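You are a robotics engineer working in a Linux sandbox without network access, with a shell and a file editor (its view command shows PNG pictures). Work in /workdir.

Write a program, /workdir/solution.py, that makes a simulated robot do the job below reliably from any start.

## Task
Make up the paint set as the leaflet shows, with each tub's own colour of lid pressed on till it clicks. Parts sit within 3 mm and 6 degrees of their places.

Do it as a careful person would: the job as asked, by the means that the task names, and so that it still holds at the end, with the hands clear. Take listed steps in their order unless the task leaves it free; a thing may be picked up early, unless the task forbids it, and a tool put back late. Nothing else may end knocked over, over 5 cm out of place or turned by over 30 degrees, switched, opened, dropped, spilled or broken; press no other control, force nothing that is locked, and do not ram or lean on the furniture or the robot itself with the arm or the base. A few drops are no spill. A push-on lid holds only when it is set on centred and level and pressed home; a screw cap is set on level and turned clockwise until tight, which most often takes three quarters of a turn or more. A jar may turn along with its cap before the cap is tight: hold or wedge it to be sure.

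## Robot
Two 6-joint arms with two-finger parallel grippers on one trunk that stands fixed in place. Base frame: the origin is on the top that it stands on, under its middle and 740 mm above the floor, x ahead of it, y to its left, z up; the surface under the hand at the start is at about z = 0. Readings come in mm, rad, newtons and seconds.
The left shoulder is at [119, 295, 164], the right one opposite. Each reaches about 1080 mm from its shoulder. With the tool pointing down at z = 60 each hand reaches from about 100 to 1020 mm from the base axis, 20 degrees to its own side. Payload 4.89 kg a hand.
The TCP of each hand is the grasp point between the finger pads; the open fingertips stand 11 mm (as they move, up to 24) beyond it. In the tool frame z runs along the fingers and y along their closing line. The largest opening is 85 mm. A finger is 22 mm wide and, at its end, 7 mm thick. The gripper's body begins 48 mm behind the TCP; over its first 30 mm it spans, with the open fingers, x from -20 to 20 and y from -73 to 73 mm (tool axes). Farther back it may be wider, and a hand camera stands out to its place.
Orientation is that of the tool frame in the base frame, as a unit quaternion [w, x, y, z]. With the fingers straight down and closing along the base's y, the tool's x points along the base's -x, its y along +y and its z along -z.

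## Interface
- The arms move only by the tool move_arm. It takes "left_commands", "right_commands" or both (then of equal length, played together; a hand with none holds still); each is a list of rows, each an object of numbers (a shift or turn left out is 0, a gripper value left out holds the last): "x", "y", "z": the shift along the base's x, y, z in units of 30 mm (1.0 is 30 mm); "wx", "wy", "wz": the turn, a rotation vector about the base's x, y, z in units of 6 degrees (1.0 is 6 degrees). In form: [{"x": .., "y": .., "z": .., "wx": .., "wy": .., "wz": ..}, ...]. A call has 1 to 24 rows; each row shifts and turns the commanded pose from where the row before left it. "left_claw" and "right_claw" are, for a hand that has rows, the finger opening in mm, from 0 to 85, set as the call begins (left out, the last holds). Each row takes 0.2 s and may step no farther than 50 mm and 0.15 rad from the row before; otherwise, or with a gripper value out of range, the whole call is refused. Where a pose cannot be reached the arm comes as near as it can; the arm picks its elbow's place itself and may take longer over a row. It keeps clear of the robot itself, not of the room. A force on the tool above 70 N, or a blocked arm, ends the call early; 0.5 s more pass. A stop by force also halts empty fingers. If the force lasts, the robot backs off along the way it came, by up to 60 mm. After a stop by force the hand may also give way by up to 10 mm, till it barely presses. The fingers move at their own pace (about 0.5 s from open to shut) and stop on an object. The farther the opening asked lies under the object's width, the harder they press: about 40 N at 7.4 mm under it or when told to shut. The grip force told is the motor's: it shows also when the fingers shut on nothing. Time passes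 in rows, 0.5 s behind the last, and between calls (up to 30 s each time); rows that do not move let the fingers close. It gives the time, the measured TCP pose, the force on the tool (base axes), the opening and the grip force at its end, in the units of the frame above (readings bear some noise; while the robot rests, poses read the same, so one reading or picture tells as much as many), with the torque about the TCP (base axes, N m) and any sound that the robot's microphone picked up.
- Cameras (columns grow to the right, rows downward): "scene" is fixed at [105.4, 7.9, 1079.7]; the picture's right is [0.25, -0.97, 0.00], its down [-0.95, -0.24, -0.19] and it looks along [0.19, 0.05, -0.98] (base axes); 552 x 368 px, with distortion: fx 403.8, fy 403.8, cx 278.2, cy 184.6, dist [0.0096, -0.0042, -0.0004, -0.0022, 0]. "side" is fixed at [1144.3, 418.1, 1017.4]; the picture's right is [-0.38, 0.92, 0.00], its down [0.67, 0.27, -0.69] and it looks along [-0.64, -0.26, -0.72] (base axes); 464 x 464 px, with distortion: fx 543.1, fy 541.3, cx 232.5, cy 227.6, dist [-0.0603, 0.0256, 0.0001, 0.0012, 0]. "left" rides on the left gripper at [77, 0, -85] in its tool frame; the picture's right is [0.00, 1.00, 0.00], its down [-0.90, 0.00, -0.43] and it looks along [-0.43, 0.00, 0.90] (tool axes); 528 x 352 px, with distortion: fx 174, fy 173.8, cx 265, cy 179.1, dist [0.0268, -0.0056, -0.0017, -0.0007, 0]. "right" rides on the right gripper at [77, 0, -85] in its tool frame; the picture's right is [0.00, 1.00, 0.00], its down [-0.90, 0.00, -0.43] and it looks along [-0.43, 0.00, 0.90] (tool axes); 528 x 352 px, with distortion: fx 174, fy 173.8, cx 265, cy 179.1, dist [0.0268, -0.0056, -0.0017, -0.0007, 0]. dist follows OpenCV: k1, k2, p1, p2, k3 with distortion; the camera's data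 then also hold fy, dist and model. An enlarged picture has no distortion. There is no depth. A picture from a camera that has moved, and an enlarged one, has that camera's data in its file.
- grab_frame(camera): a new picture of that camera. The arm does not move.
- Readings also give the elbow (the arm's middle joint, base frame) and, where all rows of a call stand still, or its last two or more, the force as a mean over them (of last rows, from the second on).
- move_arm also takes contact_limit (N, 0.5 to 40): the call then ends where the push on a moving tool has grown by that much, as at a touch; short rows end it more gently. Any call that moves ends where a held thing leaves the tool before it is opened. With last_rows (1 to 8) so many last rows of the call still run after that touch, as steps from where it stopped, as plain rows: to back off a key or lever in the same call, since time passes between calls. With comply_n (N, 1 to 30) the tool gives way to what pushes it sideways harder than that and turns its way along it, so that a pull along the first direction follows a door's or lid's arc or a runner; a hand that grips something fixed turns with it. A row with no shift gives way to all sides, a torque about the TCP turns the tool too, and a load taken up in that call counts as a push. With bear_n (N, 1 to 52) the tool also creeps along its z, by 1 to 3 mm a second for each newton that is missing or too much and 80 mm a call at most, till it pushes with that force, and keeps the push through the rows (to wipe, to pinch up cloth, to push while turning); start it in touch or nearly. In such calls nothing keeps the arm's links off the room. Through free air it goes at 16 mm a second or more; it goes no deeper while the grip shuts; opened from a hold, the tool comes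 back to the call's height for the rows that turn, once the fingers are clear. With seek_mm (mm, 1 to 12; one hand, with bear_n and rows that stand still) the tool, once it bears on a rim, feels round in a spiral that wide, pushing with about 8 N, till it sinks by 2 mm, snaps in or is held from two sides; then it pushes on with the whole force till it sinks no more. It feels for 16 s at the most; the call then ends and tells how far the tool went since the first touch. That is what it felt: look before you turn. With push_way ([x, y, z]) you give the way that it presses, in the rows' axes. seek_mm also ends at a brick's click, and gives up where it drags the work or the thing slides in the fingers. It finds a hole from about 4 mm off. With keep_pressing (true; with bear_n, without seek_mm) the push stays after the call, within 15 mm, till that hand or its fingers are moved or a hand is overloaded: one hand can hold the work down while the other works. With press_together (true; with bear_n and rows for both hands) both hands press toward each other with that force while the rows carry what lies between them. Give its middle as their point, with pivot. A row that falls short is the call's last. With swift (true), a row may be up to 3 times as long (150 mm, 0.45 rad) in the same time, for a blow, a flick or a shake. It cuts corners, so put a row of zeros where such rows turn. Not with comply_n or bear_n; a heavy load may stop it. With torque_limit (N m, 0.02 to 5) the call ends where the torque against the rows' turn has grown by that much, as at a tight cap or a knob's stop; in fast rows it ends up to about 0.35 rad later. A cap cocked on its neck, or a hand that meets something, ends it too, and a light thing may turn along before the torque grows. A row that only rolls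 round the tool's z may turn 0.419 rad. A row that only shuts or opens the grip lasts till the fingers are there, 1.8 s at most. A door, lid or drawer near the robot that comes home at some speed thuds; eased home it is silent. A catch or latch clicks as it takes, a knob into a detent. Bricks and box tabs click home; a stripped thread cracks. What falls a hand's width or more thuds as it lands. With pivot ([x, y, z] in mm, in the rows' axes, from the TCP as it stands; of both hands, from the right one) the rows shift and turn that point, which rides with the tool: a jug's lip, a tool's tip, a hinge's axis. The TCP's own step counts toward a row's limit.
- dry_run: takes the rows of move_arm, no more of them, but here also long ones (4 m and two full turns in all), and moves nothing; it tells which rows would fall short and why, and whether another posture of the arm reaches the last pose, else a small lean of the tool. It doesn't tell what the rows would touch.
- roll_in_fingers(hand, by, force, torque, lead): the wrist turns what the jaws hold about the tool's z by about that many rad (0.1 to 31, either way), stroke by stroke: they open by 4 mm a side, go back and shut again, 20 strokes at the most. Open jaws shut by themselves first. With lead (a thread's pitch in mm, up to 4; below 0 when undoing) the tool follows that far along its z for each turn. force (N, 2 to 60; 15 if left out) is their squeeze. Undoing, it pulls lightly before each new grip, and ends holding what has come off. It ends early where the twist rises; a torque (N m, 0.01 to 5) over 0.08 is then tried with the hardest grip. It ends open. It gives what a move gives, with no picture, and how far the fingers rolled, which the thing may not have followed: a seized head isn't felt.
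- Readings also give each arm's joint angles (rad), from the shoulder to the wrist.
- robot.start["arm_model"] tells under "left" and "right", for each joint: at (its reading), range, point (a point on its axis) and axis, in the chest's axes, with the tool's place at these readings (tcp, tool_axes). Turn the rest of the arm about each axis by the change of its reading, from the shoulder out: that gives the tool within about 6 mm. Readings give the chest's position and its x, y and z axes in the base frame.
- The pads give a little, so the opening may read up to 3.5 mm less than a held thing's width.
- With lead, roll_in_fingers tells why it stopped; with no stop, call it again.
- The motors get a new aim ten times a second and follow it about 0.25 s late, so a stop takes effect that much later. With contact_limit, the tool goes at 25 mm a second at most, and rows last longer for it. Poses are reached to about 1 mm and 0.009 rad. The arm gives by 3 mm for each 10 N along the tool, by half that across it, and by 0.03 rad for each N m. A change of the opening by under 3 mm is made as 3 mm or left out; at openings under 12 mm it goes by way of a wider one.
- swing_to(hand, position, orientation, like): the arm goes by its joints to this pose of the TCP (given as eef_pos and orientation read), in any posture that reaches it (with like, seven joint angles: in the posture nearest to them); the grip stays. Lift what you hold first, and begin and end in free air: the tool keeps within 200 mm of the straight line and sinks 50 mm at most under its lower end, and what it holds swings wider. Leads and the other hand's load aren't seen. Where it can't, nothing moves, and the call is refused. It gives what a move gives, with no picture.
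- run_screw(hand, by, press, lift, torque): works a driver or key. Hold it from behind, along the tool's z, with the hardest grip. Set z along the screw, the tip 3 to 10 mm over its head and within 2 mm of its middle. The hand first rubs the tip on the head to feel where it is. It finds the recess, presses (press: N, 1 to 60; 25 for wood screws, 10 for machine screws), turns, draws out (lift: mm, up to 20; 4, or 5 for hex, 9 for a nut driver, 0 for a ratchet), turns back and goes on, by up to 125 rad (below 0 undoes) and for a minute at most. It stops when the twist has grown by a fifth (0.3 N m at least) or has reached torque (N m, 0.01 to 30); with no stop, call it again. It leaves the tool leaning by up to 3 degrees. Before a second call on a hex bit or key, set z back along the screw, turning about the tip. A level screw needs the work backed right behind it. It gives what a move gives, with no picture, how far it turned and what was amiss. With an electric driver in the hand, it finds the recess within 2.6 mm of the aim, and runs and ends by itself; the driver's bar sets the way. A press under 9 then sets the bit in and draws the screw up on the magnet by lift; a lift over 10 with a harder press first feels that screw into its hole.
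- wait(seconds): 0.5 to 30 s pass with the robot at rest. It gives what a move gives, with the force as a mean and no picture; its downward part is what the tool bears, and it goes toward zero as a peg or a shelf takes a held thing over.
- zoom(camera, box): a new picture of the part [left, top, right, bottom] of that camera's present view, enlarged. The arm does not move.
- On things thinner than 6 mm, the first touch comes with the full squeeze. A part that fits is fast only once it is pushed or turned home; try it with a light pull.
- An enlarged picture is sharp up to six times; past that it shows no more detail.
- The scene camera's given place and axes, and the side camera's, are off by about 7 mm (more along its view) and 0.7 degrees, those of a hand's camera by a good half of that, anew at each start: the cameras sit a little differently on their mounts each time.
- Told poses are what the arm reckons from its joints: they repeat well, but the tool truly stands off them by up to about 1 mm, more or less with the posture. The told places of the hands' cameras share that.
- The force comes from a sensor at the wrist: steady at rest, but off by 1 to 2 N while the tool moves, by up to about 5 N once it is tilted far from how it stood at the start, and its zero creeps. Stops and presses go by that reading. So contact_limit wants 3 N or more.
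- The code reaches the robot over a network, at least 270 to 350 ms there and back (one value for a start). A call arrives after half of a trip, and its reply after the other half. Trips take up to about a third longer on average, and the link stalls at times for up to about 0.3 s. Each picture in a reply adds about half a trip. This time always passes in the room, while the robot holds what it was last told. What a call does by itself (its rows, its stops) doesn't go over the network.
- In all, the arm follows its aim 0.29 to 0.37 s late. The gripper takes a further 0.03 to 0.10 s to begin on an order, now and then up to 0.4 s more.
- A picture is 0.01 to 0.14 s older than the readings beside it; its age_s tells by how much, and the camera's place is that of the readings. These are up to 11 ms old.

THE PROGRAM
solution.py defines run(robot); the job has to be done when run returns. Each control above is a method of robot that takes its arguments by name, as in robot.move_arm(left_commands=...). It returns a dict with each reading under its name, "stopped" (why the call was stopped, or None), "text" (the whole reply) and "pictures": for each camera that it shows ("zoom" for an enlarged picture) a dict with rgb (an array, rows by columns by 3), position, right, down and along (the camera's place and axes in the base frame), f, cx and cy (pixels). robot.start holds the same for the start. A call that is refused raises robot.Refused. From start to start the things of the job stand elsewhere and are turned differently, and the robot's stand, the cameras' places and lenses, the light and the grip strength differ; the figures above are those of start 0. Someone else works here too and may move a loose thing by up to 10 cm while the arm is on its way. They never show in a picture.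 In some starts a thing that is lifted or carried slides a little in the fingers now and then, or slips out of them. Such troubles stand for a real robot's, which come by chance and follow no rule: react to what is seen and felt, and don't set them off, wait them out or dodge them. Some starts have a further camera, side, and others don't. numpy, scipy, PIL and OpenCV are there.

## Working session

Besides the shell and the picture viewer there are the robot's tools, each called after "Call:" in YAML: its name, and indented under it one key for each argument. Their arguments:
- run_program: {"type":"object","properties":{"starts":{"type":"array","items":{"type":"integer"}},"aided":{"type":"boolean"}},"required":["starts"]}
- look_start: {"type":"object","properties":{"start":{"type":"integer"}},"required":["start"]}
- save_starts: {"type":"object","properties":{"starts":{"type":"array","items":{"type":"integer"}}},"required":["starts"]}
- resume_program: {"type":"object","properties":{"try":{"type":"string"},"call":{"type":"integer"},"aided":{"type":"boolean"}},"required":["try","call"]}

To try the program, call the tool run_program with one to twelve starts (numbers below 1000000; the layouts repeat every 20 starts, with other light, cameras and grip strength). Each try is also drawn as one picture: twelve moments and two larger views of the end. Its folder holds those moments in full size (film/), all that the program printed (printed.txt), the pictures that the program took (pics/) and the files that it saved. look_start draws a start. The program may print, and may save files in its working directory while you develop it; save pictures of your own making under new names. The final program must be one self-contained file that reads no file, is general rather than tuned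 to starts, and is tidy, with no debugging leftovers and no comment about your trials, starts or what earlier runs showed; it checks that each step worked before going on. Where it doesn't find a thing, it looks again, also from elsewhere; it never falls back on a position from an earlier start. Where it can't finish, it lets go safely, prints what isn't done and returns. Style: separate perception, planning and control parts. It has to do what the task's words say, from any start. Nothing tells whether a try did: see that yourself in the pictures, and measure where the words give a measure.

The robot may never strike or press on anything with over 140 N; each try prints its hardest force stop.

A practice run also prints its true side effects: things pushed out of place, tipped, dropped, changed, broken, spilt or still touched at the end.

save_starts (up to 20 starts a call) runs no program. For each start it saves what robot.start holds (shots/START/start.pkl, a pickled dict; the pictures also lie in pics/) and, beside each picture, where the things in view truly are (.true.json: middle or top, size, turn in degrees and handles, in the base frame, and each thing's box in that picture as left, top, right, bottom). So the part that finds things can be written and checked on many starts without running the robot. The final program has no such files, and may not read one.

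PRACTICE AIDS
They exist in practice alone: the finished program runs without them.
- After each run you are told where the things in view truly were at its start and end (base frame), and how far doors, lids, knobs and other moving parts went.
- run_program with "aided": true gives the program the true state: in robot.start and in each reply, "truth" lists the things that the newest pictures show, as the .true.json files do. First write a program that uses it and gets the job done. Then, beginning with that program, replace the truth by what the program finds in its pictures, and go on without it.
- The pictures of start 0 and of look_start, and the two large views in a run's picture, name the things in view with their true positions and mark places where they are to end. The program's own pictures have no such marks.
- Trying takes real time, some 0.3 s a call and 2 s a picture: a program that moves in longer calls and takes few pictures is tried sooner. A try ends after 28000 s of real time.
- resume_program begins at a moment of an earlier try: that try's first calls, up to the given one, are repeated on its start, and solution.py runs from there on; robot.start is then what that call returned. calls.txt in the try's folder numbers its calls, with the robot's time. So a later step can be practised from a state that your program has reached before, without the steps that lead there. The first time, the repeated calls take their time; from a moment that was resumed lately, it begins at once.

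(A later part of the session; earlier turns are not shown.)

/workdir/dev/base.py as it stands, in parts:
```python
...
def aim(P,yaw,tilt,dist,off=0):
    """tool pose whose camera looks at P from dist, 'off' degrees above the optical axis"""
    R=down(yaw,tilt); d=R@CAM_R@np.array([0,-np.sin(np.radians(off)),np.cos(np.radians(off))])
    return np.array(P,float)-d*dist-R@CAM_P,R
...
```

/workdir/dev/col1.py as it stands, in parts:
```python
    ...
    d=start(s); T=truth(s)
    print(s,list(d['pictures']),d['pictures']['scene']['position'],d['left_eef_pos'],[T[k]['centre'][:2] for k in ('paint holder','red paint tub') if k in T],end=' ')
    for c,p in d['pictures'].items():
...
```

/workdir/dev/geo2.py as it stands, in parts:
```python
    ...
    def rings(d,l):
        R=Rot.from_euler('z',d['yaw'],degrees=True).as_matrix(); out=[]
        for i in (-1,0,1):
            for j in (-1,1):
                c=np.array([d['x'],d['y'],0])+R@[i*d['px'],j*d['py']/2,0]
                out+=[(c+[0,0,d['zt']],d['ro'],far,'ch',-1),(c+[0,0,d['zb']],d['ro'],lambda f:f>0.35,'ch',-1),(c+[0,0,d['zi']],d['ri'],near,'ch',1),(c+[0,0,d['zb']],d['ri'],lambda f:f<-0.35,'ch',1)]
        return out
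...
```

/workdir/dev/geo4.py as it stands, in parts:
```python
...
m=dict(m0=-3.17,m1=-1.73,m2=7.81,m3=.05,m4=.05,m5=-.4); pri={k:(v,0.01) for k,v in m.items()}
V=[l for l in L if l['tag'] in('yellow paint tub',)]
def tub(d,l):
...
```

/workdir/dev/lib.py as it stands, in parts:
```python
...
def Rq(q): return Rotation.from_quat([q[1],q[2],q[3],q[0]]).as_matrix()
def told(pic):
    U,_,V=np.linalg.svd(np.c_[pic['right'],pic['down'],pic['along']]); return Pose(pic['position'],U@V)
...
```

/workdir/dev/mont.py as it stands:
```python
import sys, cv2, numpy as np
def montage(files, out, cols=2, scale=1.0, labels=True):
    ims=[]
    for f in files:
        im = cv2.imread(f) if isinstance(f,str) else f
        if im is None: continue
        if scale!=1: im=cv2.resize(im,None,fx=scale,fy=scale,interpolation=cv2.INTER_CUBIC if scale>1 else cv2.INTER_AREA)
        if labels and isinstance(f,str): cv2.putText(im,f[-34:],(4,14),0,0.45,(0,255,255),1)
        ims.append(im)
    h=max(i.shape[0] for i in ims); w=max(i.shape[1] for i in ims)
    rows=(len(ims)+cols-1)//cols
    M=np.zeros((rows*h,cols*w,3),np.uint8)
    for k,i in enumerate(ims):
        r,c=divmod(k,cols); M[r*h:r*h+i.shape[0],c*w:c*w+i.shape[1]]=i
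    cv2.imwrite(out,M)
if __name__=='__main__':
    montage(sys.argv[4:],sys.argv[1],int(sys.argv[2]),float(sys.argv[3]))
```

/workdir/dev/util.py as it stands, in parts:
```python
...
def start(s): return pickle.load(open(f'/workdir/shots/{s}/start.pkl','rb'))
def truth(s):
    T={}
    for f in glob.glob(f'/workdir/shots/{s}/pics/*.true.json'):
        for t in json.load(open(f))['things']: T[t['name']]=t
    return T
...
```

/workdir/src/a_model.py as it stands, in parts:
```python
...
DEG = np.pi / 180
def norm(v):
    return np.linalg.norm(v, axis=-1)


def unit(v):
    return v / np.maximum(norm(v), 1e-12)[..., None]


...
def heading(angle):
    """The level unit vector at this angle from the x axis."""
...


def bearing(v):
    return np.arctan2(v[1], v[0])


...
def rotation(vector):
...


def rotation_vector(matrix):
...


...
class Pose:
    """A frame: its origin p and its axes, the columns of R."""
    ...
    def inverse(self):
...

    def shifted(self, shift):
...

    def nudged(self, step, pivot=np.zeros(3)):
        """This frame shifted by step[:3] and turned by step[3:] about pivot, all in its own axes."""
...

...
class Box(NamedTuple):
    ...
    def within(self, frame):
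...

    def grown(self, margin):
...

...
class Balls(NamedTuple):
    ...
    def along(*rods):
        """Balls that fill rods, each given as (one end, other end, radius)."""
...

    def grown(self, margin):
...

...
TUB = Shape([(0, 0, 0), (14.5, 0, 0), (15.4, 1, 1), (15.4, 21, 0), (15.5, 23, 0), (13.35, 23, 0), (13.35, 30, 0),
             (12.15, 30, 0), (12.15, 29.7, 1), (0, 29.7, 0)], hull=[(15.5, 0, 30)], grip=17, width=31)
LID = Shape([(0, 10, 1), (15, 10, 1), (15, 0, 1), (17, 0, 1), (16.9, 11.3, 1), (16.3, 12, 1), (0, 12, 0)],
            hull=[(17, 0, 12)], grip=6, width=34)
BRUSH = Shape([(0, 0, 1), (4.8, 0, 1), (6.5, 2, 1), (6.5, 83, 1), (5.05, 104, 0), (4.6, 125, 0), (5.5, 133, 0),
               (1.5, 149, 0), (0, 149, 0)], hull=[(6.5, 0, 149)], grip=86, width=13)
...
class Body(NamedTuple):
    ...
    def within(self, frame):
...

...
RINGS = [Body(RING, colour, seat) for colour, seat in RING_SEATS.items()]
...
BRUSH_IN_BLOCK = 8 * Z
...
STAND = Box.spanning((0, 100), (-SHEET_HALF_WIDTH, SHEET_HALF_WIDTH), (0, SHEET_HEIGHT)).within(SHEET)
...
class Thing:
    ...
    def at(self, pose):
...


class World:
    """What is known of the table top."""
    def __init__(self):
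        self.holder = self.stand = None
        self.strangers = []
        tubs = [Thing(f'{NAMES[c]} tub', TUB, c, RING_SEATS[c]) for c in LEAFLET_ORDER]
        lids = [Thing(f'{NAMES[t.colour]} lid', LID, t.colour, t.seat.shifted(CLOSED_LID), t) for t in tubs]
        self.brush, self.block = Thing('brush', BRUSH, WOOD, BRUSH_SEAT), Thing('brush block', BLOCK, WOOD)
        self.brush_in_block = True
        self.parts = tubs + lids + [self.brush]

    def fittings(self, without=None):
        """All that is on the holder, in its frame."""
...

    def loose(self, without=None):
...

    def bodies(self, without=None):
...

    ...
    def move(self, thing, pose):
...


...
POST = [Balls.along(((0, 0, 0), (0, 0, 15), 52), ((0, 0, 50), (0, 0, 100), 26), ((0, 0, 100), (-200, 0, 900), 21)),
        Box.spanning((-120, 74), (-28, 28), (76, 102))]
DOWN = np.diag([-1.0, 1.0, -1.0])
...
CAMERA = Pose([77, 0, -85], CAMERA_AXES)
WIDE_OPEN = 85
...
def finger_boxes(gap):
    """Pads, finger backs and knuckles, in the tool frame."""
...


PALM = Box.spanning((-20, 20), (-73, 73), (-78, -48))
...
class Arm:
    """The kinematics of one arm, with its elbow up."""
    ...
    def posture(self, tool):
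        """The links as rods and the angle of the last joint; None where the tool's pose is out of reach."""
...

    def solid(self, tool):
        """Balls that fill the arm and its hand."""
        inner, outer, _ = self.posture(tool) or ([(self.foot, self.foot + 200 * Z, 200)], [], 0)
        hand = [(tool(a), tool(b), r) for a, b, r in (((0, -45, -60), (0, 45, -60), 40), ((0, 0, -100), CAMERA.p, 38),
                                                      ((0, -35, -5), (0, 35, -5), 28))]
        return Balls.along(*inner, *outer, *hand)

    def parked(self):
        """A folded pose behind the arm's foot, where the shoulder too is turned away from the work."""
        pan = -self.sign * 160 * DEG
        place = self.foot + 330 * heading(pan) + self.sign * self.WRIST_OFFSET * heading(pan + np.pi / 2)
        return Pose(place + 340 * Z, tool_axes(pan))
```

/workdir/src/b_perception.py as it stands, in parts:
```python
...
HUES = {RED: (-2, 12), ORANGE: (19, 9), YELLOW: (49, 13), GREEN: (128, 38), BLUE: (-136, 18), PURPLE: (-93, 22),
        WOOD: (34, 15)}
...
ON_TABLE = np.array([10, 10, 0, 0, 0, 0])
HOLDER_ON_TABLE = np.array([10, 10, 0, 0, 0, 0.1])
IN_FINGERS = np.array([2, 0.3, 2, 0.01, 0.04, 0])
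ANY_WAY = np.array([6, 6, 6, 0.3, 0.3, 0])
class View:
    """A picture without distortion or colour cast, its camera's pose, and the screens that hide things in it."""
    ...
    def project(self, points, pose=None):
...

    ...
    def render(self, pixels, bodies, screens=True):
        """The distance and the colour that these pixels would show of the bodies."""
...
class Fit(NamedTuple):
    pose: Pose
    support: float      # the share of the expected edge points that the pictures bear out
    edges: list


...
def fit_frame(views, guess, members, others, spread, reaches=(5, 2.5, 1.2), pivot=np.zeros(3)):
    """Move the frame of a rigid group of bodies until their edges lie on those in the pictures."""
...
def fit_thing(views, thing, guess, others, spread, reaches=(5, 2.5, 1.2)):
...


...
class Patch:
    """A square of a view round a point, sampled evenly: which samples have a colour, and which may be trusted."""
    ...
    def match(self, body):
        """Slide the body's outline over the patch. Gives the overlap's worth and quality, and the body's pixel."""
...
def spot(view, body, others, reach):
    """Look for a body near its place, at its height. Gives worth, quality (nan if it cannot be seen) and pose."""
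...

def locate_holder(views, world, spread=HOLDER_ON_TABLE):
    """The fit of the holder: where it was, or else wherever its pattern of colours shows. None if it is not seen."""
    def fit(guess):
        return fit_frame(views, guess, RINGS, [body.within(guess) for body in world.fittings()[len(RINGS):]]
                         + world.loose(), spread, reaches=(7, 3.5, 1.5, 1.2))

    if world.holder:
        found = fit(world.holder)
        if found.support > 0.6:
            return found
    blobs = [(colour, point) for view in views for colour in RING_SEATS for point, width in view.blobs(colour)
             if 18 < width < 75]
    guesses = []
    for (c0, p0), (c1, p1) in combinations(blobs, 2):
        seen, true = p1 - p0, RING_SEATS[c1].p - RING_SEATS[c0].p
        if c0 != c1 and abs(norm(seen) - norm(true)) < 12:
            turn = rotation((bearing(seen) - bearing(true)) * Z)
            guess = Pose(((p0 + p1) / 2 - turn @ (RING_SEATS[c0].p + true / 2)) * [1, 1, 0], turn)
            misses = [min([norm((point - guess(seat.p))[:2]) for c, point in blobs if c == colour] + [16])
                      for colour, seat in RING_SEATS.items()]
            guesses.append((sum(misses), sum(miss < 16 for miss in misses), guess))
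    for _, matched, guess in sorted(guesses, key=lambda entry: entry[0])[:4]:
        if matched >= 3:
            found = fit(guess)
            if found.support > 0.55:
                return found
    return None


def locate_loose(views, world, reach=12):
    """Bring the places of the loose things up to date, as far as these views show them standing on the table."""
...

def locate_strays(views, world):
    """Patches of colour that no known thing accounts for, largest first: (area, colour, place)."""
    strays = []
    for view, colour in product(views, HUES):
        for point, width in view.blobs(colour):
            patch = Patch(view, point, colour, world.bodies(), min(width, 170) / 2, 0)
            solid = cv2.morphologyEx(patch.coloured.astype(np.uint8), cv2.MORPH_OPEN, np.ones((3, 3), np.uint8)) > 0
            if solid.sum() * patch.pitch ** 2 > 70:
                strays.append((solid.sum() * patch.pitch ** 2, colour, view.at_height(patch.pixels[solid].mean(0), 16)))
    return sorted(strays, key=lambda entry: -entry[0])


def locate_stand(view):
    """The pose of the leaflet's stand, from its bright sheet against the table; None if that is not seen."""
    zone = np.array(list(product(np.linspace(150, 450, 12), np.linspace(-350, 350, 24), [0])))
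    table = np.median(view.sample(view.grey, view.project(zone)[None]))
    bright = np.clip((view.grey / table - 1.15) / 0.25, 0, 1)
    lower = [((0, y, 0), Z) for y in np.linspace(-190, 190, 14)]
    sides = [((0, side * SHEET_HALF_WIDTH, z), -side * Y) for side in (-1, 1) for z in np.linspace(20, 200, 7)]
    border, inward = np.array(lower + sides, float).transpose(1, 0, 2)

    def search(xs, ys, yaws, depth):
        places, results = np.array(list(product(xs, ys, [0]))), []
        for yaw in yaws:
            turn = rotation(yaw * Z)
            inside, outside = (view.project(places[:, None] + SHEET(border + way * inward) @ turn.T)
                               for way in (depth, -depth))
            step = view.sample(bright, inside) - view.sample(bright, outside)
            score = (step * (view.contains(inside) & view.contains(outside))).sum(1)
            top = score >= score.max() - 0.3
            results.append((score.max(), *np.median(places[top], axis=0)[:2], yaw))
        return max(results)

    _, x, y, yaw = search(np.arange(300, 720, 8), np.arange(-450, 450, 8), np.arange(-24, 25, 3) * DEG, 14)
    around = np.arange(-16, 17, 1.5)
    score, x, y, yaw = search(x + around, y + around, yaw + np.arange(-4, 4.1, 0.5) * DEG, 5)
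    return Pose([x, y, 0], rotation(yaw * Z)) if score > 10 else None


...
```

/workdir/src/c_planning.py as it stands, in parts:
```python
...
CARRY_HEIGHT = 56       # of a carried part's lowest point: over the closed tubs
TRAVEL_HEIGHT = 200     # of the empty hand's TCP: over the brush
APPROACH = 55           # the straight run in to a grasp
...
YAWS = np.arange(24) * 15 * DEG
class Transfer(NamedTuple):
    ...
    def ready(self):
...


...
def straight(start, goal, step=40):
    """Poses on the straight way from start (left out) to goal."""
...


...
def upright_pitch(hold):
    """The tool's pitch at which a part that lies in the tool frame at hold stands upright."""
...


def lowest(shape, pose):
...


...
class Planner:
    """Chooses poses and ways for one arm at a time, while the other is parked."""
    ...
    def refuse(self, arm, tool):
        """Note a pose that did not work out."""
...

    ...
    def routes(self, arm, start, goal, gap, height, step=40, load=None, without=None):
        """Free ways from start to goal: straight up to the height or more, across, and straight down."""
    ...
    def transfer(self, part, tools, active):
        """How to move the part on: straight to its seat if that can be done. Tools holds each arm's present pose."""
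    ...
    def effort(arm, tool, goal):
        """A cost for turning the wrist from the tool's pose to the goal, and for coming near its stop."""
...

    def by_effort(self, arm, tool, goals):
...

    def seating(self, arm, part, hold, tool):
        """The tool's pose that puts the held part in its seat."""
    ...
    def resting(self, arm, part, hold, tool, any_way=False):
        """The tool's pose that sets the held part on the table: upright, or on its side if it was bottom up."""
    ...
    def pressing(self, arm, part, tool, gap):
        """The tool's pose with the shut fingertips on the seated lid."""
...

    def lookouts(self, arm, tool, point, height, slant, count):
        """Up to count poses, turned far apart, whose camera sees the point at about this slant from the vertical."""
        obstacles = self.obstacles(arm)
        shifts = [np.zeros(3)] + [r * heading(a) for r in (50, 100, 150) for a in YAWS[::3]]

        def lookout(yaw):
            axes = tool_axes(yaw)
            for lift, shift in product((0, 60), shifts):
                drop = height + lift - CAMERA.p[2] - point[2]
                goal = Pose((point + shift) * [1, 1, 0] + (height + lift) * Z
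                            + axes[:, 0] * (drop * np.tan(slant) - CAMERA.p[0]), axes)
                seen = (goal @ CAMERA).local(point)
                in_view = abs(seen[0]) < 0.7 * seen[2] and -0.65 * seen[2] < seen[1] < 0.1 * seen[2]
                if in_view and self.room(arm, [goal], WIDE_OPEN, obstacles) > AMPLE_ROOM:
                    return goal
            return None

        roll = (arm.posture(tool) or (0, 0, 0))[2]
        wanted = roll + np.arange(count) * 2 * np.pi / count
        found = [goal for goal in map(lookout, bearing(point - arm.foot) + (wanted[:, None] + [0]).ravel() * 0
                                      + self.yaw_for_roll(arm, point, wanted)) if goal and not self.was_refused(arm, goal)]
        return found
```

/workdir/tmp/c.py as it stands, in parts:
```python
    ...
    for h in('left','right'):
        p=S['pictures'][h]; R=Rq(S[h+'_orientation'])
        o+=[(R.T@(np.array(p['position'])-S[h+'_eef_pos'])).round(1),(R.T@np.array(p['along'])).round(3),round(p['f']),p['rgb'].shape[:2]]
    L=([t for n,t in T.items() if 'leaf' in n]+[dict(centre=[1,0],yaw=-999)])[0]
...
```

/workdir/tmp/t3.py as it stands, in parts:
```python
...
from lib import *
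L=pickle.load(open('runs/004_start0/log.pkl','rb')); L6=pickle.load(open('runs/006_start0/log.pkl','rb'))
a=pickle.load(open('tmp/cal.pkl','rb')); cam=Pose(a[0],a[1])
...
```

```bash
cd /workdir; python3 - <<'E'
s=open('src/c_planning.py').read()
a=s.index("        roll = (arm.posture(tool) or (0, 0, 0))[2]\n        wanted")
s=s[:a]+'''        goals = self.by_effort(arm, tool, [goal for goal in map(lookout, YAWS[::2]) if goal])
        chosen = goals[:1]
        while len(chosen) < min(count, len(goals)):
            chosen.append(min(goals, key=lambda goal: max(goal.R[:, 0] @ other.R[:, 0] for other in chosen)))
        chosen.sort(key=lambda goal: arm.posture(goal)[2])
        return min(chosen, chosen[::-1], key=lambda order: sum(self.effort(arm, tool, goal) for goal in order[:1]))


'''
open('src/c_planning.py','w').write(s)
s=open('src/b_perception.py').read()
a=s.index("def locate_stand(")
s=s[:a]+'''def overlap(view, body, others):
    """How well the body's colour, as it would show, and that in the picture cover each other; nan if it is hidden."""
    patch = Patch(view, body.middle, body.colour, others, body.shape.size, 0)
    outline = view.render(patch.pixels, others + [body])[1] == body.colour
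    outline &= patch.open
    wider = cv2.dilate(outline.astype(np.uint8), np.ones((9, 9), np.uint8)) > 0
    either = (outline | patch.coloured & wider).sum()
    return (outline & patch.coloured).sum() / either if outline.sum() > 30 else np.nan


def solve_pose(views, part, hint, others):
    """The pose of a part that may lie any way near the hint, from views of several sides; None if nothing fits."""
    shape = part.shape
    patches = [Patch(view, hint, part.colour, others, shape.size, 22 + 0.3 * shape.size) for view in views]
    leans = np.array([0, 30, 60, 80, 90, 100, 120, 150, 180]) * DEG
    guesses = []
    for lean in leans:
        for way in np.linspace(0, 2 * np.pi, int(np.sin(lean) * (48 if shape is BRUSH else 18)) + 1, endpoint=False):
            axes = rotation(way * Z) @ rotation(lean * Y)
            body = part.at(Pose(hint - axes @ shape.middle, axes))
            matches = [patch.match(body) for patch in patches]
            rays = [(view.pose.p, view.rays(m[2]), m[0]) for view, m in zip(views, matches) if m[1] > 0]
            if len(rays) >= 2:
                across = [np.eye(3) - np.outer(ray, ray) for _, ray, _ in rays]
                middle = np.linalg.solve(sum(across), sum(a @ eye for a, (eye, _, _) in zip(across, rays)))
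                miss = max(norm(a @ (middle - eye)) for a, (eye, _, _) in zip(across, rays))
                worth = sum(worth for _, _, worth in rays)
                guesses.append((worth - 0.03 * miss * abs(worth), body.pose.shifted(middle - hint)))
    results = []
    for _, guess in sorted(guesses, key=lambda entry: -entry[0])[:8]:
        fit = fit_thing(views, part, guess, others, ANY_WAY, reaches=(6, 4, 2, 1.2))
        covers = [c for c in (overlap(view, part.at(fit.pose), others) for view in views) if c >= 0]
        if covers and fit.pose(shape.surface)[:, 2].min() > -4:
            results.append((fit.support + np.mean(covers), fit.pose))
    score, pose = max(results, key=lambda entry: entry[0], default=(0, None))
    return pose if score > 1.1 else None


'''+s[a:]
open('src/b_perception.py','w').write(s)
E
cat > src/d_control.py <<'E'
# ======================================================================================================================
# Control
# ======================================================================================================================

class Trouble(Exception):
    """A step did not work out."""


class Link:
    """Calls the robot, and keeps its latest readings and the clicks that it has heard."""

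    def __init__(self, robot):
        self.robot, self.readings, self.clicks = robot, robot.start, 0

    def call(self, name, **arguments):
        try:
            reply = getattr(self.robot, name)(**arguments)
        except self.robot.Refused as refusal:
            raise Trouble(f'{name} was refused: {refusal}') from refusal
        if 'left_eef_pos' in reply:
            self.readings = reply
        self.clicks += sum(line.startswith('heard') and ('snap' in line or 'click' in line)
                           for line in reply['text'].splitlines())
        return reply

    def picture(self, camera, box=None):
        if box is None:
            return self.call('grab_frame', camera=camera)['pictures'][camera]
        return self.call('zoom', camera=camera, box=[int(round(edge)) for edge in box])['pictures']['zoom']


def told_pose(picture):
    left, _, right = np.linalg.svd(np.column_stack([picture['right'], picture['down'], picture['along']]))
    return Pose(picture['position'], left @ right)


def zoom_box(full, pixel, factor):
    """The box in the full view that enlarges it by factor, as nearly round the pixel as the view's borders allow."""
    half = full.size / 2 / factor
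    middle = np.clip(pixel, half, full.size - half)
    return [*(middle - half), *(middle + half)]


class Hand:
    """Drives one arm and its gripper, and takes pictures with its camera."""

    def __init__(self, link, arm):
        self.link, self.arm, self.side = link, arm, arm.side
        self.aim, self.claw = self.measured, WIDE_OPEN
        self.camera, self.calibrated = CAMERA, False
        self.full = View(link.robot.start['pictures'][self.side], CAMERA, [])
        self.part = self.hold = None

    def reading(self, name):
        return self.link.readings[f'{self.side}_{name}']

    @property
    def measured(self):
        w, x, y, z = self.reading('orientation')
        return Pose(self.reading('eef_pos'), Rotation.from_quat([x, y, z, w]).as_matrix())

    @property
    def gap(self):
        return self.reading('finger_gap')

    @property
    def gripping(self):
        return self.gap > self.claw + 2.2

    def is_at(self, pose, distance, turn=4 * DEG):
        return norm(self.aim.p - pose.p) < distance and norm(rotation_vector(pose.R @ self.aim.R.T)) < turn

    def rows(self, path):
        """The rows that lead the commanded pose along the path."""
        steps = [np.concatenate([(b.p - a.p) / 30, rotation_vector(b.R @ a.R.T) / (6 * DEG)])
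                 for a, b in zip([self.aim] + path, path)]
        return [dict(zip(('x', 'y', 'z', 'wx', 'wy', 'wz'), map(float, step))) for step in steps]

    def reaches(self, path):
        """Whether the robot finds the whole path within reach."""
        samples = path[::-(len(path) // 24 + 1)][::-1]
        return 'fall short' not in self.link.call('dry_run', **{f'{self.side}_commands': self.rows(samples)})['text']

    def follow(self, path, claw=None, **limits):
        """Move along the path. Gives whether the robot stopped on the way."""
        self.claw = self.claw if claw is None else claw
        for first in range(0, len(path), 24):
            piece = path[first:first + 24]
            reply = self.link.call('move_arm', **{f'{self.side}_commands': self.rows(piece),
                                                  f'{self.side}_claw': float(self.claw)}, **limits)
            miss, turn = self.measured.p - piece[-1].p, rotation_vector(self.measured.R @ piece[-1].R.T)
            if reply['stopped'] or norm(miss) > 8 or norm(turn) > 0.06:
                self.aim = self.measured
                return True
            # A reading scatters more than the commanded pose drifts, so it corrects the aim only in part.
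            self.aim = piece[-1] if limits else Pose(piece[-1].p + 0.25 * miss, rotation(0.25 * turn) @ piece[-1].R)
        return False

    def travel(self, path, claw=None):
        """Move along a path that has to be free."""
        stopped = self.follow(path, claw)
        if self.part and not self.gripping:
            raise Trouble(f'the {self.part.name} slipped out of the fingers')
        if stopped:
            raise Trouble(f'the {self.side} arm was stopped: {self.link.readings["stopped"] or "it fell short"}')

    def shift(self, by, step=30):
        self.travel(straight(self.aim, self.aim.shifted(by), step))

    def feel(self, goal, force, step=4):
        """Move slowly to the goal, or till the push has grown by force. Gives whether it touched."""
        return self.follow(straight(self.aim, goal, step), contact_limit=force)

    def set_claw(self, claw):
        self.follow([self.aim] * 4, claw)

    def look(self, point=None, factor=1):
        """A view through the hand's camera, enlarged round the point if one is given."""
        box = None
        if point is not None:
            box = zoom_box(self.full, self.full.project(point, self.aim @ self.camera), factor)
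        picture = self.link.picture(self.side, box)
        tool = Pose(self.measured.p, told_pose(picture).R @ CAMERA.R.T)
        screens = [box.grown(1.5).within(tool) for box in finger_boxes(self.gap) + [PALM]]
        return View(picture, tool @ self.camera, screens + [self.arm.links(tool)]), tool


E
python3 - <<'E'
s=open('/workdir/src/a_model.py').read()
a=s.index("    def solid(self, tool):"); b=s.index("    def parked(self):")
s=s[:a]+'''    def links(self, tool):
        """Balls that fill the arm up to its wrist."""
        inner, outer, _ = self.posture(tool) or ([(self.foot, self.foot + 200 * Z, 200)], [], 0)
        return Balls.along(*inner, *outer[:-1])

    def solid(self, tool):
        """Balls that fill the arm and its hand."""
        rods = (((0, -45, -60), (0, 45, -60), 40), ((0, 0, -100), CAMERA.p, 38), ((0, -35, -5), (0, 35, -5), 28),
                ((0, 0, -100), (0, 0, -self.TOOL_LENGTH), 44))
        hand = Balls.along(*((tool(a), tool(b), radius) for a, b, radius in rods))
        return Balls(*map(np.concatenate, zip(self.links(tool), hand)))

'''+s[b:]
open('/workdir/src/a_model.py','w').write(s)
E
cat > src/e_job.py <<'E'
# ======================================================================================================================
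# The job
# ======================================================================================================================

ATTEMPTS = 9            # for each part
SAFE_HEIGHT = 420       # of the TCP: over everything on the table
SQUEEZE = 9             # how far under a part's width the fingers are told to shut
TOUCH, SEAT_PUSH, LID_PUSH, LID_TOP_PUSH = 4, 9, 16, 34


class Job:
    def __init__(self, robot):
        self.link, self.world = Link(robot), World()
        arms = [Arm(side, robot.start['arm_model'][side]['point'][0]) for side in ('left', 'right')]
        self.hands = {arm: Hand(self.link, arm) for arm in arms}
        self.planner = Planner(self.world, arms)
        self.hand = None                    # the hand that is out over the table; the other is parked
        self.scene_shift = np.zeros(3)      # corrects the scene camera's told place

    # ---- Moving ------------------------------------------------------------------------------------------------------

    def go(self, goal, claw=None, height=TRAVEL_HEIGHT, then=()):
        """Take the active hand to the goal by a free way; the poses in then have to be in reach from there."""
        hand, options = self.hand, {}
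        if hand.part:
            load = hand.hold(hand.part.shape.surface)
            height = CARRY_HEIGHT - min((load @ pose.R.T)[:, 2].min() for pose in (hand.aim, goal))
            options = dict(step=28, load=load)
        gap = hand.gap if claw is None else claw
        for _, path in zip(range(4), self.planner.routes(hand.arm, hand.aim, goal, gap, height, **options)):
            if hand.reaches(path + list(then)):
                return hand.travel(path + [goal], claw)
        for pose in [goal, *then]:
            self.planner.refuse(hand.arm, pose)
        raise Trouble(f'the {hand.side} hand has no free way to {goal.p.round()}')

    def park(self):
        if self.hand:
            self.go(self.hand.arm.parked(), height=340)
            self.hand = None

    def use(self, arm):
        """Make this arm's hand the active one."""
        if self.hand is not self.hands[arm]:
            self.park()
            self.hand = self.hands[arm]
        return self.hand

    def lookouts(self, point, height, slant, count):
        """Visit poses that look at the point, with the active hand if that has enough of them."""
        arms = sorted(self.hands, key=lambda arm: (self.hands[arm] is not self.hand, abs(norm(point - arm.foot) - 520)))
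        for arm in arms[:1] if self.hand and self.hand.part else arms:
            goals = self.planner.lookouts(arm, self.hands[arm].aim, point, height, slant, count)
            if len(goals) == count:
                self.use(arm)
                if not self.hand.calibrated and self.world.holder and not self.hand.part:
                    self.calibrate()
                for goal in goals:
                    self.go(goal, None if self.hand.part else WIDE_OPEN, height=goal.p[2])
                    yield goal
                return

    # ---- Looking -----------------------------------------------------------------------------------------------------

    def look(self, point=None, factor=1):
        view, tool = self.hand.look(point, factor)
        view.screens += self.screens(self.hand.arm)
        return view, tool

    def screens(self, but=None):
        stand = [STAND.within(self.world.stand).grown(4)] if self.world.stand else []
        return stand + POST + [solid for arm, solid in self.planner.parked.items() if arm is not but]

    def take_in(self, views):
        """Bring the world up to date with these views."""
        holder = locate_holder(views, self.world)
        if holder:
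            self.world.holder = holder.pose
        locate_loose(views, self.world)
        return holder is not None

    def survey(self):
        """Park, and look at the whole table through the scene camera."""
        self.park()
        picture = self.link.picture('scene')
        full = View(picture, told_pose(picture).shifted(self.scene_shift), [])
        self.world.stand = locate_stand(full) or self.world.stand
        corners = full.project(np.array(list(product((0, 620), (-470, 470), [0]))))
        low, high = np.maximum(corners.min(0), 0), np.minimum(corners.max(0), full.size)
        views = []
        for first in product((0, 0.44), repeat=2):
            box = [*(low + np.array(first) * (high - low)), *(low + (np.array(first) + 0.56) * (high - low))]
            views.append(View(self.link.picture('scene', box), full.pose, self.screens()))
        self.take_in(views)
        return views

    def sweep(self, near):
        """Views through a hand's camera from above all of the table, beginning near a point."""
        points = np.array(list(product((170.0, 400.0), (-300.0, 0.0, 300.0), [0.0])))
        for point in points[np.argsort(norm(points - near))]:
            for _ in self.lookouts(point, 280, 10 * DEG, 1):
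                view, _ = self.look()
                self.take_in([view])
                yield [view]

    def calibrate(self):
        """Find how the active hand's camera truly sits, from views of the holder's rings."""
        hand, world = self.hand, self.world
        for _ in range(3):
            tools, fits = [], []
            goals = self.planner.lookouts(hand.arm, hand.aim, world.holder(14 * Z), 130, 12 * DEG, 4)
            for goal in goals:
                self.go(goal, WIDE_OPEN, height=goal.p[2] if tools else TRAVEL_HEIGHT)
                view, tool = self.look(world.holder(14 * Z), 2.2)
                fit = locate_holder([view], world, np.array([10, 10, 10, 0.02, 0.02, 0.1]))
                if fit:
                    tools.append(tool)
                    fits.append(fit)
            if len(fits) >= 3:
                camera, holder, misfit = calibrate(tools, fits, CAMERA)
                if misfit < 0.8:
                    hand.camera, hand.calibrated, world.holder = camera, True, holder
                    return
            self.take_in([self.look()[0]])
        raise Trouble(f"the {hand.side} hand's camera could not be calibrated")

    def prepare(self):
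        """Clear the view, find the things, and bring the scene camera into line with a hand's."""
        for hand in self.hands.values():
            hand.shift(max(SAFE_HEIGHT - hand.aim.p[2], 0) * Z, step=40)
        for hand in self.hands.values():
            self.hand = hand
            self.park()
        world = self.world
        views = self.survey()
        seen = world.holder
        sweep = self.sweep(300 * X)
        while not world.holder:
            if next(sweep, None) is None:
                raise Trouble('the holder was not found')
        self.use(min(self.hands, key=lambda arm: abs(norm(world.holder.p - arm.foot) - 500)))
        self.calibrate()
        if seen and norm(world.holder.p - seen.p) < 30:
            self.scene_shift = world.holder.p - seen.p
            world.stand = world.stand and world.stand.shifted(self.scene_shift)
            for thing in world.parts + [world.block]:
                thing.pose = thing.pose and thing.pose.shifted(self.scene_shift)
        world.strangers = [Balls.along((place, place + 60 * Z, 55)) for area, _, place in locate_strays(views, world)
                           if area > 1600 and all(norm(place - body.middle) > 110 for body in world.bodies())]

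    def search(self, part):
        """Look for a part whose place is not known: from where the hand is, then from farther and farther off."""
        def rounds():
            if self.hand and near is not None:
                for _ in self.lookouts(near, 220, 15 * DEG, 2):
                    views = [self.look()[0]]
                    self.take_in(views)
                    yield views
            yield self.survey()
            yield from self.sweep(300 * X if near is None else near)

        near, part.hint = part.hint, None
        for views in rounds():
            if part.pose:
                return
            hints = [place for _, colour, place in locate_strays(views, self.world, [part.colour])]
            if any(self.examine(part, hint) for hint in hints[:2]):
                return
        raise Trouble(f'the {part.name} was not found')

    def examine(self, part, hint):
        """Find out from several sides how the part lies near the hint."""
        factor = 1.8 if part.shape is BRUSH else 3
        views = [self.look(hint, factor)[0] for _ in self.lookouts(hint, 115, 28 * DEG, 3)]
        pose = views and solve_pose(views, part, hint, self.world.bodies(without=part))
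        if pose:
            self.world.move(part, pose)
        return bool(pose)

    def measure(self, part):
        """Refine the pose of the part under the hand."""
        world = self.world
        view, _ = self.look(part.pose(part.shape.grip) if part.shape is not BRUSH else part.at(part.pose).middle, 2.5)
        thing = world.block if part is world.brush and world.brush_in_block else part
        others = [] if thing is world.block else world.bodies(without=part)
        standing = thing.pose.lean < 0.01 and abs(thing.pose.p[2]) < 0.01
        _, quality, guess = spot(view, thing.at(thing.pose), others, 20)
        if quality > 0.5:
            others = [part.at(guess.shifted(BRUSH_IN_BLOCK))] if thing is world.block else others
            fit = fit_thing([view], thing, guess, others, ON_TABLE if standing else ANY_WAY / 6, reaches=(3, 1.5, 1.2))
            if fit.support > 0.6:
                return world.move(thing, fit.pose)
        part.hint, part.pose, thing.pose = thing.pose.p, None, None
        raise Trouble(f'the {part.name} is not as it was seen')

    def measure_hold(self, view, tool):
        """Refine how the part lies in the fingers."""
        hand, others = self.hand, self.world.bodies()
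        best = None
        for slide, pitch in product((0, 7, -7), (0, 0.25, -0.25, 0.6, -0.6)):
            guess = tool @ hand.hold.shifted(slide * Z).nudged(np.array([0, 0, 0, 0, pitch, 0]), hand.part.shape.grip)
            fit = fit_thing([view], hand.part, guess, others, IN_FINGERS * (1 if best is None else 3), (6, 3, 1.5, 1.2))
            best = fit if best is None or fit.support > best.support + 0.05 else best
            if best.support > 0.8:
                break
        if best.support < 0.55:
            raise Trouble(f'the {hand.part.name} does not show as expected in the fingers')
        hand.hold = tool.inverse() @ best.pose

    def is_seated(self, part, views):
        """Whether the views show the part in its seat."""
        seat, others = self.world.holder @ part.seat, self.world.bodies(without=part)
        fit = fit_thing(views, part, seat, others, np.array([1, 1, 2, 0.05, 0.05, 0]), reaches=(3, 1.5, 1.2))
        miss = norm(fit.pose(part.shape.grip * (part.shape is not BRUSH)) - seat(part.shape.grip * (part.shape is not BRUSH)))
        return fit.support > 0.5 and miss < 4 and fit.pose.lean < 8 * DEG

    # ---- Handling ----------------------------------------------------------------------------------------------------

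    def approach(self, part):
        """Bring a hand to where it is ready to take the part, which is measured from there. Gives the plan."""
        measured = False
        for _ in range(7):
            tools = {arm: hand.aim for arm, hand in self.hands.items()}
            plan = self.planner.transfer(part, tools, self.hand and self.hand.arm)
            if plan is None:
                part.hint, part.pose = part.pose.p, None
                raise Trouble(f'no way was found to take the {part.name}')
            hand = self.use(plan.arm)
            above = plan.ready.shifted(max(TRAVEL_HEIGHT - plan.ready.p[2], 0) * Z)
            if not hand.calibrated:
                self.calibrate()
            elif measured and hand.is_at(plan.ready, 25, 20 * DEG):
                return plan
            elif norm((hand.aim.p - plan.ready.p)[:2]) > 30:
                self.go(above, plan.opening, then=[plan.ready, plan.grasp])
                self.take_in([self.look()[0]])
            else:
                self.go(plan.ready, plan.opening, height=min(hand.aim.p[2], above.p[2]), then=[plan.grasp])
                self.measure(part)
                measured = True
        raise Trouble(f'the {part.name} could not be approached')

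    def take(self, part, plan):
        hand = self.hand
        if not hand.reaches([plan.ready, plan.grasp]):
            self.planner.refuse(plan.arm, plan.grasp)
            raise Trouble(f'the {part.name} is out of reach this way')
        hand.follow(straight(hand.aim, plan.ready, 10), plan.opening)
        if hand.feel(plan.grasp, TOUCH + 1) and norm(hand.aim.p - plan.grasp.p) > 2.5:
            self.planner.refuse(plan.arm, plan.grasp)
            hand.shift(-APPROACH * plan.grasp.axis)
            raise Trouble(f'the fingers met something on their way round the {part.name}')
        hand.set_claw(part.shape.width - SQUEEZE)
        if abs(hand.gap - part.shape.width) > 3.5:
            self.let_go(plan.opening)
            raise Trouble(f'the fingers did not close on the {part.name}')
        # The pads centre the part between them and square it to their faces.
        hold = hand.measured.inverse() @ part.pose
        axes = rotation(-upright_pitch(hold) * Y) @ DOWN
        hand.part, hand.hold = part, Pose(hold(part.shape.grip) * [1, 0, 1] - axes @ part.shape.grip, axes)
        part.pose = None
        self.world.brush_in_block &= part is not self.world.brush
        hand.shift(max(CARRY_HEIGHT - lowest(part.shape, hand.aim @ hand.hold), 25) * Z, step=15)

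    def let_go(self, opening):
        """Open the fingers and draw them back."""
        hand = self.hand
        hand.part = None
        hand.set_claw(opening)
        hand.shift(-(APPROACH + 15) * hand.aim.axis)

    def set_down(self, any_way=False):
        """Put the held part on a free place of the table."""
        hand, part = self.hand, self.hand.part
        for _ in range(3):
            goal = self.planner.resting(hand.arm, part, hand.hold, hand.aim, any_way)
            if goal is None:
                raise Trouble(f'no place was found to set the {part.name} down')
            if hand.is_at(goal.shifted(CARRY_HEIGHT * Z), 20, 12 * DEG):
                break
            self.go(goal.shifted(CARRY_HEIGHT * Z), then=[goal])
            if not any_way:
                self.measure_hold(*self.look((hand.aim @ hand.hold)(part.shape.middle), 2.5))
        hand.travel(straight(hand.aim, goal.shifted(CARRY_HEIGHT * Z), 10))
        hand.feel(goal.shifted(-6 * Z), TOUCH)
        part.hint = (hand.measured @ hand.hold)(part.shape.middle)
        self.let_go(part.shape.width + 20)

    def hover(self, part):
        """Carry the part over its seat, and measure both from there. Gives the tool's pose that seats it."""
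        hand, world, measured = self.hand, self.world, False
        for _ in range(5):
            goal = self.planner.seating(hand.arm, part, hand.hold, hand.aim)
            if goal is None or abs(upright_pitch(hand.hold)) > (100 if part.shape is BRUSH else 32) * DEG:
                raise Trouble(f'the {part.name} cannot be seated as it is held')
            above = goal.shifted((CARRY_HEIGHT - part.seat.p[2]) * Z)
            if measured and hand.is_at(above, 16, 10 * DEG):
                hand.travel(straight(hand.aim, above, 10))
                return goal
            self.go(above, then=[goal])
            seat = world.holder(part.seat.p)
            view, tool = self.look(((hand.aim @ hand.hold)(part.shape.middle) + seat) / 2, 1.7 if part.shape is BRUSH else 2.2)
            self.measure_hold(view, tool)
            held = part.at(tool @ hand.hold)
            holder = locate_holder([view], world, also=[held])
            measured = holder is not None
            holder = holder or locate_holder([self.look()[0]], world, also=[held])
            if holder is None:
                raise Trouble('the holder is not where it was')
            world.holder = holder.pose
        raise Trouble(f'the {part.name} could not be brought over its seat')

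    def insert(self, part):
        """Lower the held part into its seat, by feel."""
        hand = self.hand
        slack = {TUB: 4, LID: 5, BRUSH: 12}[part.shape]
        for aside in (0, 0, 1.5, -1.5, 3, -3):
            goal = self.hover(part)
            goal = goal.shifted(aside * unit(goal.R[:, 0] * [1, 1, 0] + goal.axis * [1, 1, 0] * 1e-3))
            if aside:
                hand.travel([Pose([*goal.p[:2], hand.aim.p[2]], goal.R)])
            hand.feel(goal.shifted(-6 * Z), TOUCH)
            if hand.gripping and hand.measured.p[2] - goal.p[2] > slack - 2 and part.shape is not LID:
                hand.feel(Pose([*hand.aim.p[:2], goal.p[2] - 6], hand.aim.R), SEAT_PUSH, step=2)
            if not hand.gripping:
                raise Trouble(f'the {part.name} slipped out of the fingers')
            if hand.measured.p[2] - goal.p[2] < slack:
                return goal
            hand.shift(((CARRY_HEIGHT - part.seat.p[2]) + goal.p[2] - hand.aim.p[2]) * Z, step=15)
        raise Trouble(f'the {part.name} does not go into its seat')

    def clicked(self, clicks):
        if self.link.clicks == clicks:
            self.link.call('wait', seconds=1.0)
        return self.link.clicks > clicks

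    def press_lid(self, lid):
        """Press a lid that lies on its tub with the shut fingertips. Gives whether it is home."""
        gap, clicks = 10, self.link.clicks
        arms = sorted(self.hands, key=lambda arm: self.hands[arm] is not self.hand)
        for arm in arms:
            goal = self.planner.pressing(arm, lid, self.hands[arm].aim, gap)
            if goal:
                hand = self.use(arm)
                self.go(goal.shifted(30 * Z), gap, height=goal.p[2] + 40, then=[goal])
                hand.set_claw(gap)
                hand.feel(goal.shifted(-6 * Z), TOUCH, step=2)
                proud = hand.measured.p[2] - goal.p[2]
                if proud < 5:
                    hand.feel(goal.shifted(-16 * Z), LID_TOP_PUSH, step=1.5)
                hand.shift(APPROACH * Z)
                hand.set_claw(WIDE_OPEN)
                return self.clicked(clicks)
        return False

    def seat(self, part):
        """Put the held part in its seat, let go, and see that it sits there."""
        hand, clicks = self.hand, self.link.clicks
        goal = self.insert(part)
        if part.shape is LID:
            hand.feel(Pose([*hand.aim.p[:2], goal.p[2] - 11], hand.aim.R), LID_PUSH, step=1.5)
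        part.hint = self.world.holder(part.seat(part.shape.middle))
        self.let_go(part.shape.width + 13)
        self.confirm(part, self.link.clicks > clicks)

    def confirm(self, part, clicked):
        """See that the part under the hand is in its seat; a lid also has to have clicked."""
        world = self.world
        view, _ = self.look(world.holder(part.seat(part.shape.middle)), 1.8 if part.shape is BRUSH else 2.4)
        part.pose, part.placed = None, True
        holder = locate_holder([view], world)
        world.holder = holder.pose if holder else world.holder
        part.placed = self.is_seated(part, [view])
        if not part.placed:
            raise Trouble(f'the {part.name} does not show in its seat')
        if part.shape is LID and not clicked and not self.press_lid(part):
            part.placed, part.pose = False, world.holder @ part.seat
            raise Trouble(f'the {part.name} did not click')

    def recover(self):
        """After trouble: leave the hand empty and clear of things."""
        hand = self.hand
        if hand and hand.part:
            part = hand.part
            part.hint = (hand.measured @ hand.hold)(part.shape.middle) * [1, 1, 0]
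            try:
                if hand.gripping:
                    self.set_down(any_way=True)
            except Trouble as trouble:
                print(f'Trouble: {trouble}.')
                if hand.gripping:
                    hand.feel(hand.aim.shifted(-(lowest(part.shape, hand.aim @ hand.hold) + 6) * Z), TOUCH)
                    self.let_go(part.shape.width + 13)
            hand.part = None
        if hand and hand.aim.p[2] < 130:
            hand.follow(straight(hand.aim, hand.aim.shifted((130 - hand.aim.p[2]) * Z)))

    # ---- The steps ---------------------------------------------------------------------------------------------------

    def install(self, part):
        """Get one part into its seat, wherever and however it lies."""
        for _ in range(ATTEMPTS):
            try:
                if part.pose is None:
                    self.search(part)
                plan = self.approach(part)
                self.take(part, plan)
                if plan.to_seat:
                    return self.seat(part)
                self.set_down()
            except Trouble as trouble:
                print(f'Trouble: {trouble}.')
                self.recover()

    def inspect(self):
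        """Look at the set from two sides; a part that does not show in its seat is to be done again."""
        world = self.world
        views = [self.look(world.holder(25 * X + 30 * Z), 1.6)[0]
                 for _ in self.lookouts(world.holder(25 * X + 30 * Z), 215, 25 * DEG, 2)]
        holder = views and locate_holder(views, world)
        if holder:
            world.holder = holder.pose
            covered = [part.base for part in world.parts if part.placed]
            for part in world.parts:
                if part.placed and part not in covered and not self.is_seated(part, views):
                    print(f'Trouble: the {part.name} no longer shows in its seat.')
                    part.placed, part.hint = False, world.holder(part.seat.p)

    def run(self):
        parts = self.world.parts
        try:
            self.prepare()
            for _ in range(2):
                for part in parts:
                    if not part.placed and (part.base is None or part.base.placed):
                        self.install(part)
                self.inspect()
                if all(part.placed for part in parts):
                    break
        except Trouble as trouble:
            print(f'Trouble: {trouble}.')
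        self.recover()
        undone = [part.name for part in parts if not part.placed]
        print(f'Not done: {", ".join(undone)}.' if undone else 'The paint set is made up.')


def run(robot):
    Job(robot).run()
E
python3 - <<'E'
s=open('/workdir/src/b_perception.py').read()
s=s.replace("def locate_holder(views, world, spread=HOLDER_ON_TABLE):","def locate_holder(views, world, spread=HOLDER_ON_TABLE, also=()):")
s=s.replace("""        return fit_frame(views, guess, RINGS, [body.within(guess) for body in world.fittings()[len(RINGS):]]
                         + world.loose(), spread, reaches=(7, 3.5, 1.5, 1.2))""","""        others = [body.within(guess) for body in world.fittings()[len(RINGS):]] + world.loose() + list(also)
        return fit_frame(views, guess, RINGS, others, spread, reaches=(7, 3.5, 1.5, 1.2))""")
s=s.replace("def locate_strays(views, world):","def locate_strays(views, world, colours=HUES):").replace("product(views, HUES)","product(views, colours)")
open('/workdir/src/b_perception.py','w').write(s)
E
cat > tmp/t4.py <<'E'
import sys; sys.path.insert(0,'dev')
from lib import *
# kinematics against logged joints
L=pickle.load(open('runs/004_start0/log.pkl','rb'))+pickle.load(open('runs/006_start0/log.pkl','rb'))
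A={'left':Arm('left',(60,420)),'right':Arm('right',(60,-420))}
print([ (round(A[l['hand']].posture(Pose(l['pos'],l['R']))[2],2),round(l['q'][6],2)) if A[l['hand']].posture(Pose(l['pos'],l['R'])) else ('none',l['q'][6]) for l in L[::3] if l['hand'] in A])
print(CAMERA.R.T)
for s in range(10):
    S=start(s); T={}
    for k in (s,s+20,s+40): T.update(truth(k))
    w=World(); t=time.time()
    pic=S['pictures']['scene']; sol=[A[h].solid(Pose(S[h+'_eef_pos'],Rq(S[h+'_orientation']))) for h in A]
    st=locate_stand(View(pic,told(pic),[])); lf=T['leaflet']; yaw=(lf['yaw']+90)*DEG
    print(s,'stand',st and (st.p-(np.array(lf['centre'])*[1,1,0]-96*heading(yaw)),round(np.degrees(bearing(st.R[:,0])-yaw),1)),round(time.time()-t,1))
    # planning on the truth
    w.stand=Pose(np.array(lf['centre'])*[1,1,0]-96*heading(yaw),rotation(yaw*Z)); h=T['paint holder']; R=rotation(h['yaw']*DEG*Z); w.holder=Pose(np.array(h['centre'])*[1,1,0]-R@[24.5,0,0],R)
    for p in w.parts[:-1]:
        n=p.name.replace(' tub',' paint tub').replace(' lid',' tub lid'); p.pose=Pose(np.array(T[n]['centre'])*[1,1,0]) if n in T else None
    w.move(w.block,Pose(np.array(T['brush block']['centre'])*[1,1,0]))
    P=Planner(w,list(A.values())); tools={a:a.parked() for a in A.values()}; act=None; out=[]; t=time.time()
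    for p in w.parts:
        if p.pose is None: out.append('??'); continue
        pl=P.transfer(p,tools,act)
        if pl is None: out.append('NONE'); continue
        if act not in (None,pl.arm):
            if next(P.routes(act,tools[act],act.parked(),46,340),None) is None: out.append('nopark')
            tools[act]=act.parked()
        act=pl.arm; hold=pl.grasp.inverse()@p.pose; r1=next(P.routes(act,tools[act],pl.ready,pl.opening,TRAVEL_HEIGHT),None)
        p.pose=None; g=P.seating(act,p,hold,pl.grasp) if pl.to_seat else P.resting(act,p,hold,pl.grasp)
        a=pl.grasp.shifted((CARRY_HEIGHT-lowest(p.shape,pl.grasp@hold))*Z); b=g.shifted((CARRY_HEIGHT-(p.seat.p[2] if pl.to_seat else 0))*Z)
        r2=next(P.routes(act,a,b,p.shape.width,b.p[2],28,hold(p.shape.surface)),None)
        out.append(f"{act.side[0]}{'' if pl.to_seat else '!'}p{np.degrees(upright_pitch(hold)):.0f}:{r1 and len(r1)}/{r2 and len(r2)}z{r2 and round(max(q.p[2] for q in r2)-b.p[2])}")
        tools[act]=g.shifted(70*Z); p.placed=True
    print('   ',*out,round(time.time()-t,1))
E
python3 tmp/t4.py
```

```text
[(np.float64(-0.27), 0.27), (np.float64(0.78), -0.78), (np.float64(-0.26), 0.26), (np.float64(-0.13), 0.13), (np.float64(0.94), -0.94), (np.float64(-0.7), -0.7), (np.float64(-0.84), -0.84), (np.float64(0.69), 0.69), (np.float64(0.69), 0.69), (np.float64(0.59), -0.59), (np.float64(-0.27), 0.27), (np.float64(1.12), -1.12), (np.float64(0.05), -0.05), (np.float64(-0.16), 0.16), (np.float64(-1.04), 1.04), (np.float64(-0.17), 0.17), (np.float64(-0.6), 0.61), (np.float64(-0.6), 0.6)]
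[[ 0.    1.    0.  ]
 [-0.9   0.   -0.43]
 [-0.43  0.    0.9 ]]
0 stand (array([16.12,  2.02,  0.  ]), np.float64(-0.5)) 0.6
    lp0:30/4z0 lp0:13/10z0 lp0:9/4z0 lp12:12/9z0 lp0:12/9z0 lp0:10/5z0 lp0:17/18z0 lp0:18/19z0 lp0:17/19z0 lp0:15/11z0 lp0:11/7z0 lp0:13/17z0 lp0:11/10z0 9.4
1 stand (array([ 14.12, -11.27,   0.  ]), np.float64(0.0)) 0.6
    rp0:None/12z0 rp-12:None/10z0 rp0:14/10z0 rp0:12/11z0 rp0:12/6z0 rp0:10/7z0 rp0:11/9z0 rp0:17/18z0 rp-12:10/7z0 rp0:12/14z0 rp0:17/17z0 rp-12:17/21z0 rp0:8/13z0 10.7
2 stand (array([-8.38,  8.27,  0.  ]), np.float64(0.0)) 0.6
    lp0:40/9z0 lp0:10/4z0 lp0:12/6z0 lp0:12/11z0 lp0:18/7z0 lp0:15/11z0 lp0:9/7z0 lp0:11/10z0 lp0:9/4z0 lp0:11/5z0 lp0:12/11z0 lp0:11/11z0 lp0:9/4z0 10.6
3 stand (array([-2.76, -2.43,  0.  ]), np.float64(-0.5)) 0.5
    rp0:75/8z0 rp0:13/10z0 rp0:11/8z0 rp0:13/7z0 rp0:13/11z0 rp0:13/10z0 rp0:15/11z0 rp0:10/9z0 rp0:15/16z0 rp0:17/13z0 rp0:11/11z0 lp0:67/16z0 lp0:14/9z0 10.8
4 stand (array([-0.06,  6.15,  0.  ]), np.float64(0.0)) 0.6
    rp0:66/10z0 rp0:13/8z0 rp0:12/10z0 rp0:None/12z0 rp0:13/9z0 rp0:11/5z0 rp0:15/8z0 rp-12:11/9z0 rp0:11/6z0 rp0:13/7z0 rp0:14/15z0 rp0:8/4z0 rp0:9/6z0 10.5
5 stand (array([-5.76, -0.07,  0.  ]), np.float64(0.5)) 0.5
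    lp0:43/11z0 lp12:14/14z0 lp0:13/12z0 lp0:16/10z0 lp0:13/12z0 lp0:13/11z0 lp0:9/8z0 lp0:15/15z0 lp0:18/20z0 lp0:15/11z0 lp0:10/7z0 lp0:16/16z0 lp0:13/11z0 11.7
6 stand (array([-2.01, -1.07,  0.  ]), np.float64(0.0)) 0.5
    rp0:58/12z0 rp0:10/5z0 rp0:16/14z0 rp0:16/14z0 rp0:16/14z0 rp0:16/14z0 rp0:10/8z0 rp0:14/12z0 rp0:9/7z0 rp0:11/11z0 rp0:10/7z0 rp0:12/7z0 rp0:8/13z0 10.8
7 stand (array([17.87,  3.48,  0.  ]), np.float64(-0.5)) 0.5
    lp0:36/10z0 lp0:11/6z0 lp0:11/5z0 lp0:12/13z0 lp0:13/8z0 lp12:14/8z0 lp0:16/11z0 lp0:9/10z0 lp0:8/4z0 lp0:14/8z0 lp0:9/8z0 lp0:15/16z0 lp0:9/4z0 10.3
8 stand (array([13.25,  8.5 ,  0.  ]), np.float64(0.0)) 0.6
    rp0:70/9z0 rp0:11/5z0 rp0:10/7z0 rp0:12/10z0 rp0:13/8z0 rp0:11/8z0 rp-12:14/8z0 rp12:11/9z0 rp0:12/12z0 rp0:17/14z0 lp0:65/12z0 lp0:15/28z40 lp0:12/6z0 12.2
9 stand (array([ 2.44, -1.15,  0.  ]), np.float64(-1.0)) 0.5
    lp24:44/6z0 lp0:13/9z0 rp0:None/9z0 rp0:10/9z0 rp0:15/11z0 rp0:11/9z0 rp0:16/9z0 rp0:11/11z0 rp0:11/12z0 rp0:13/7z0 rp-12:11/9z0 rp0:10/5z0 rp0:8/5z0 10.3
```

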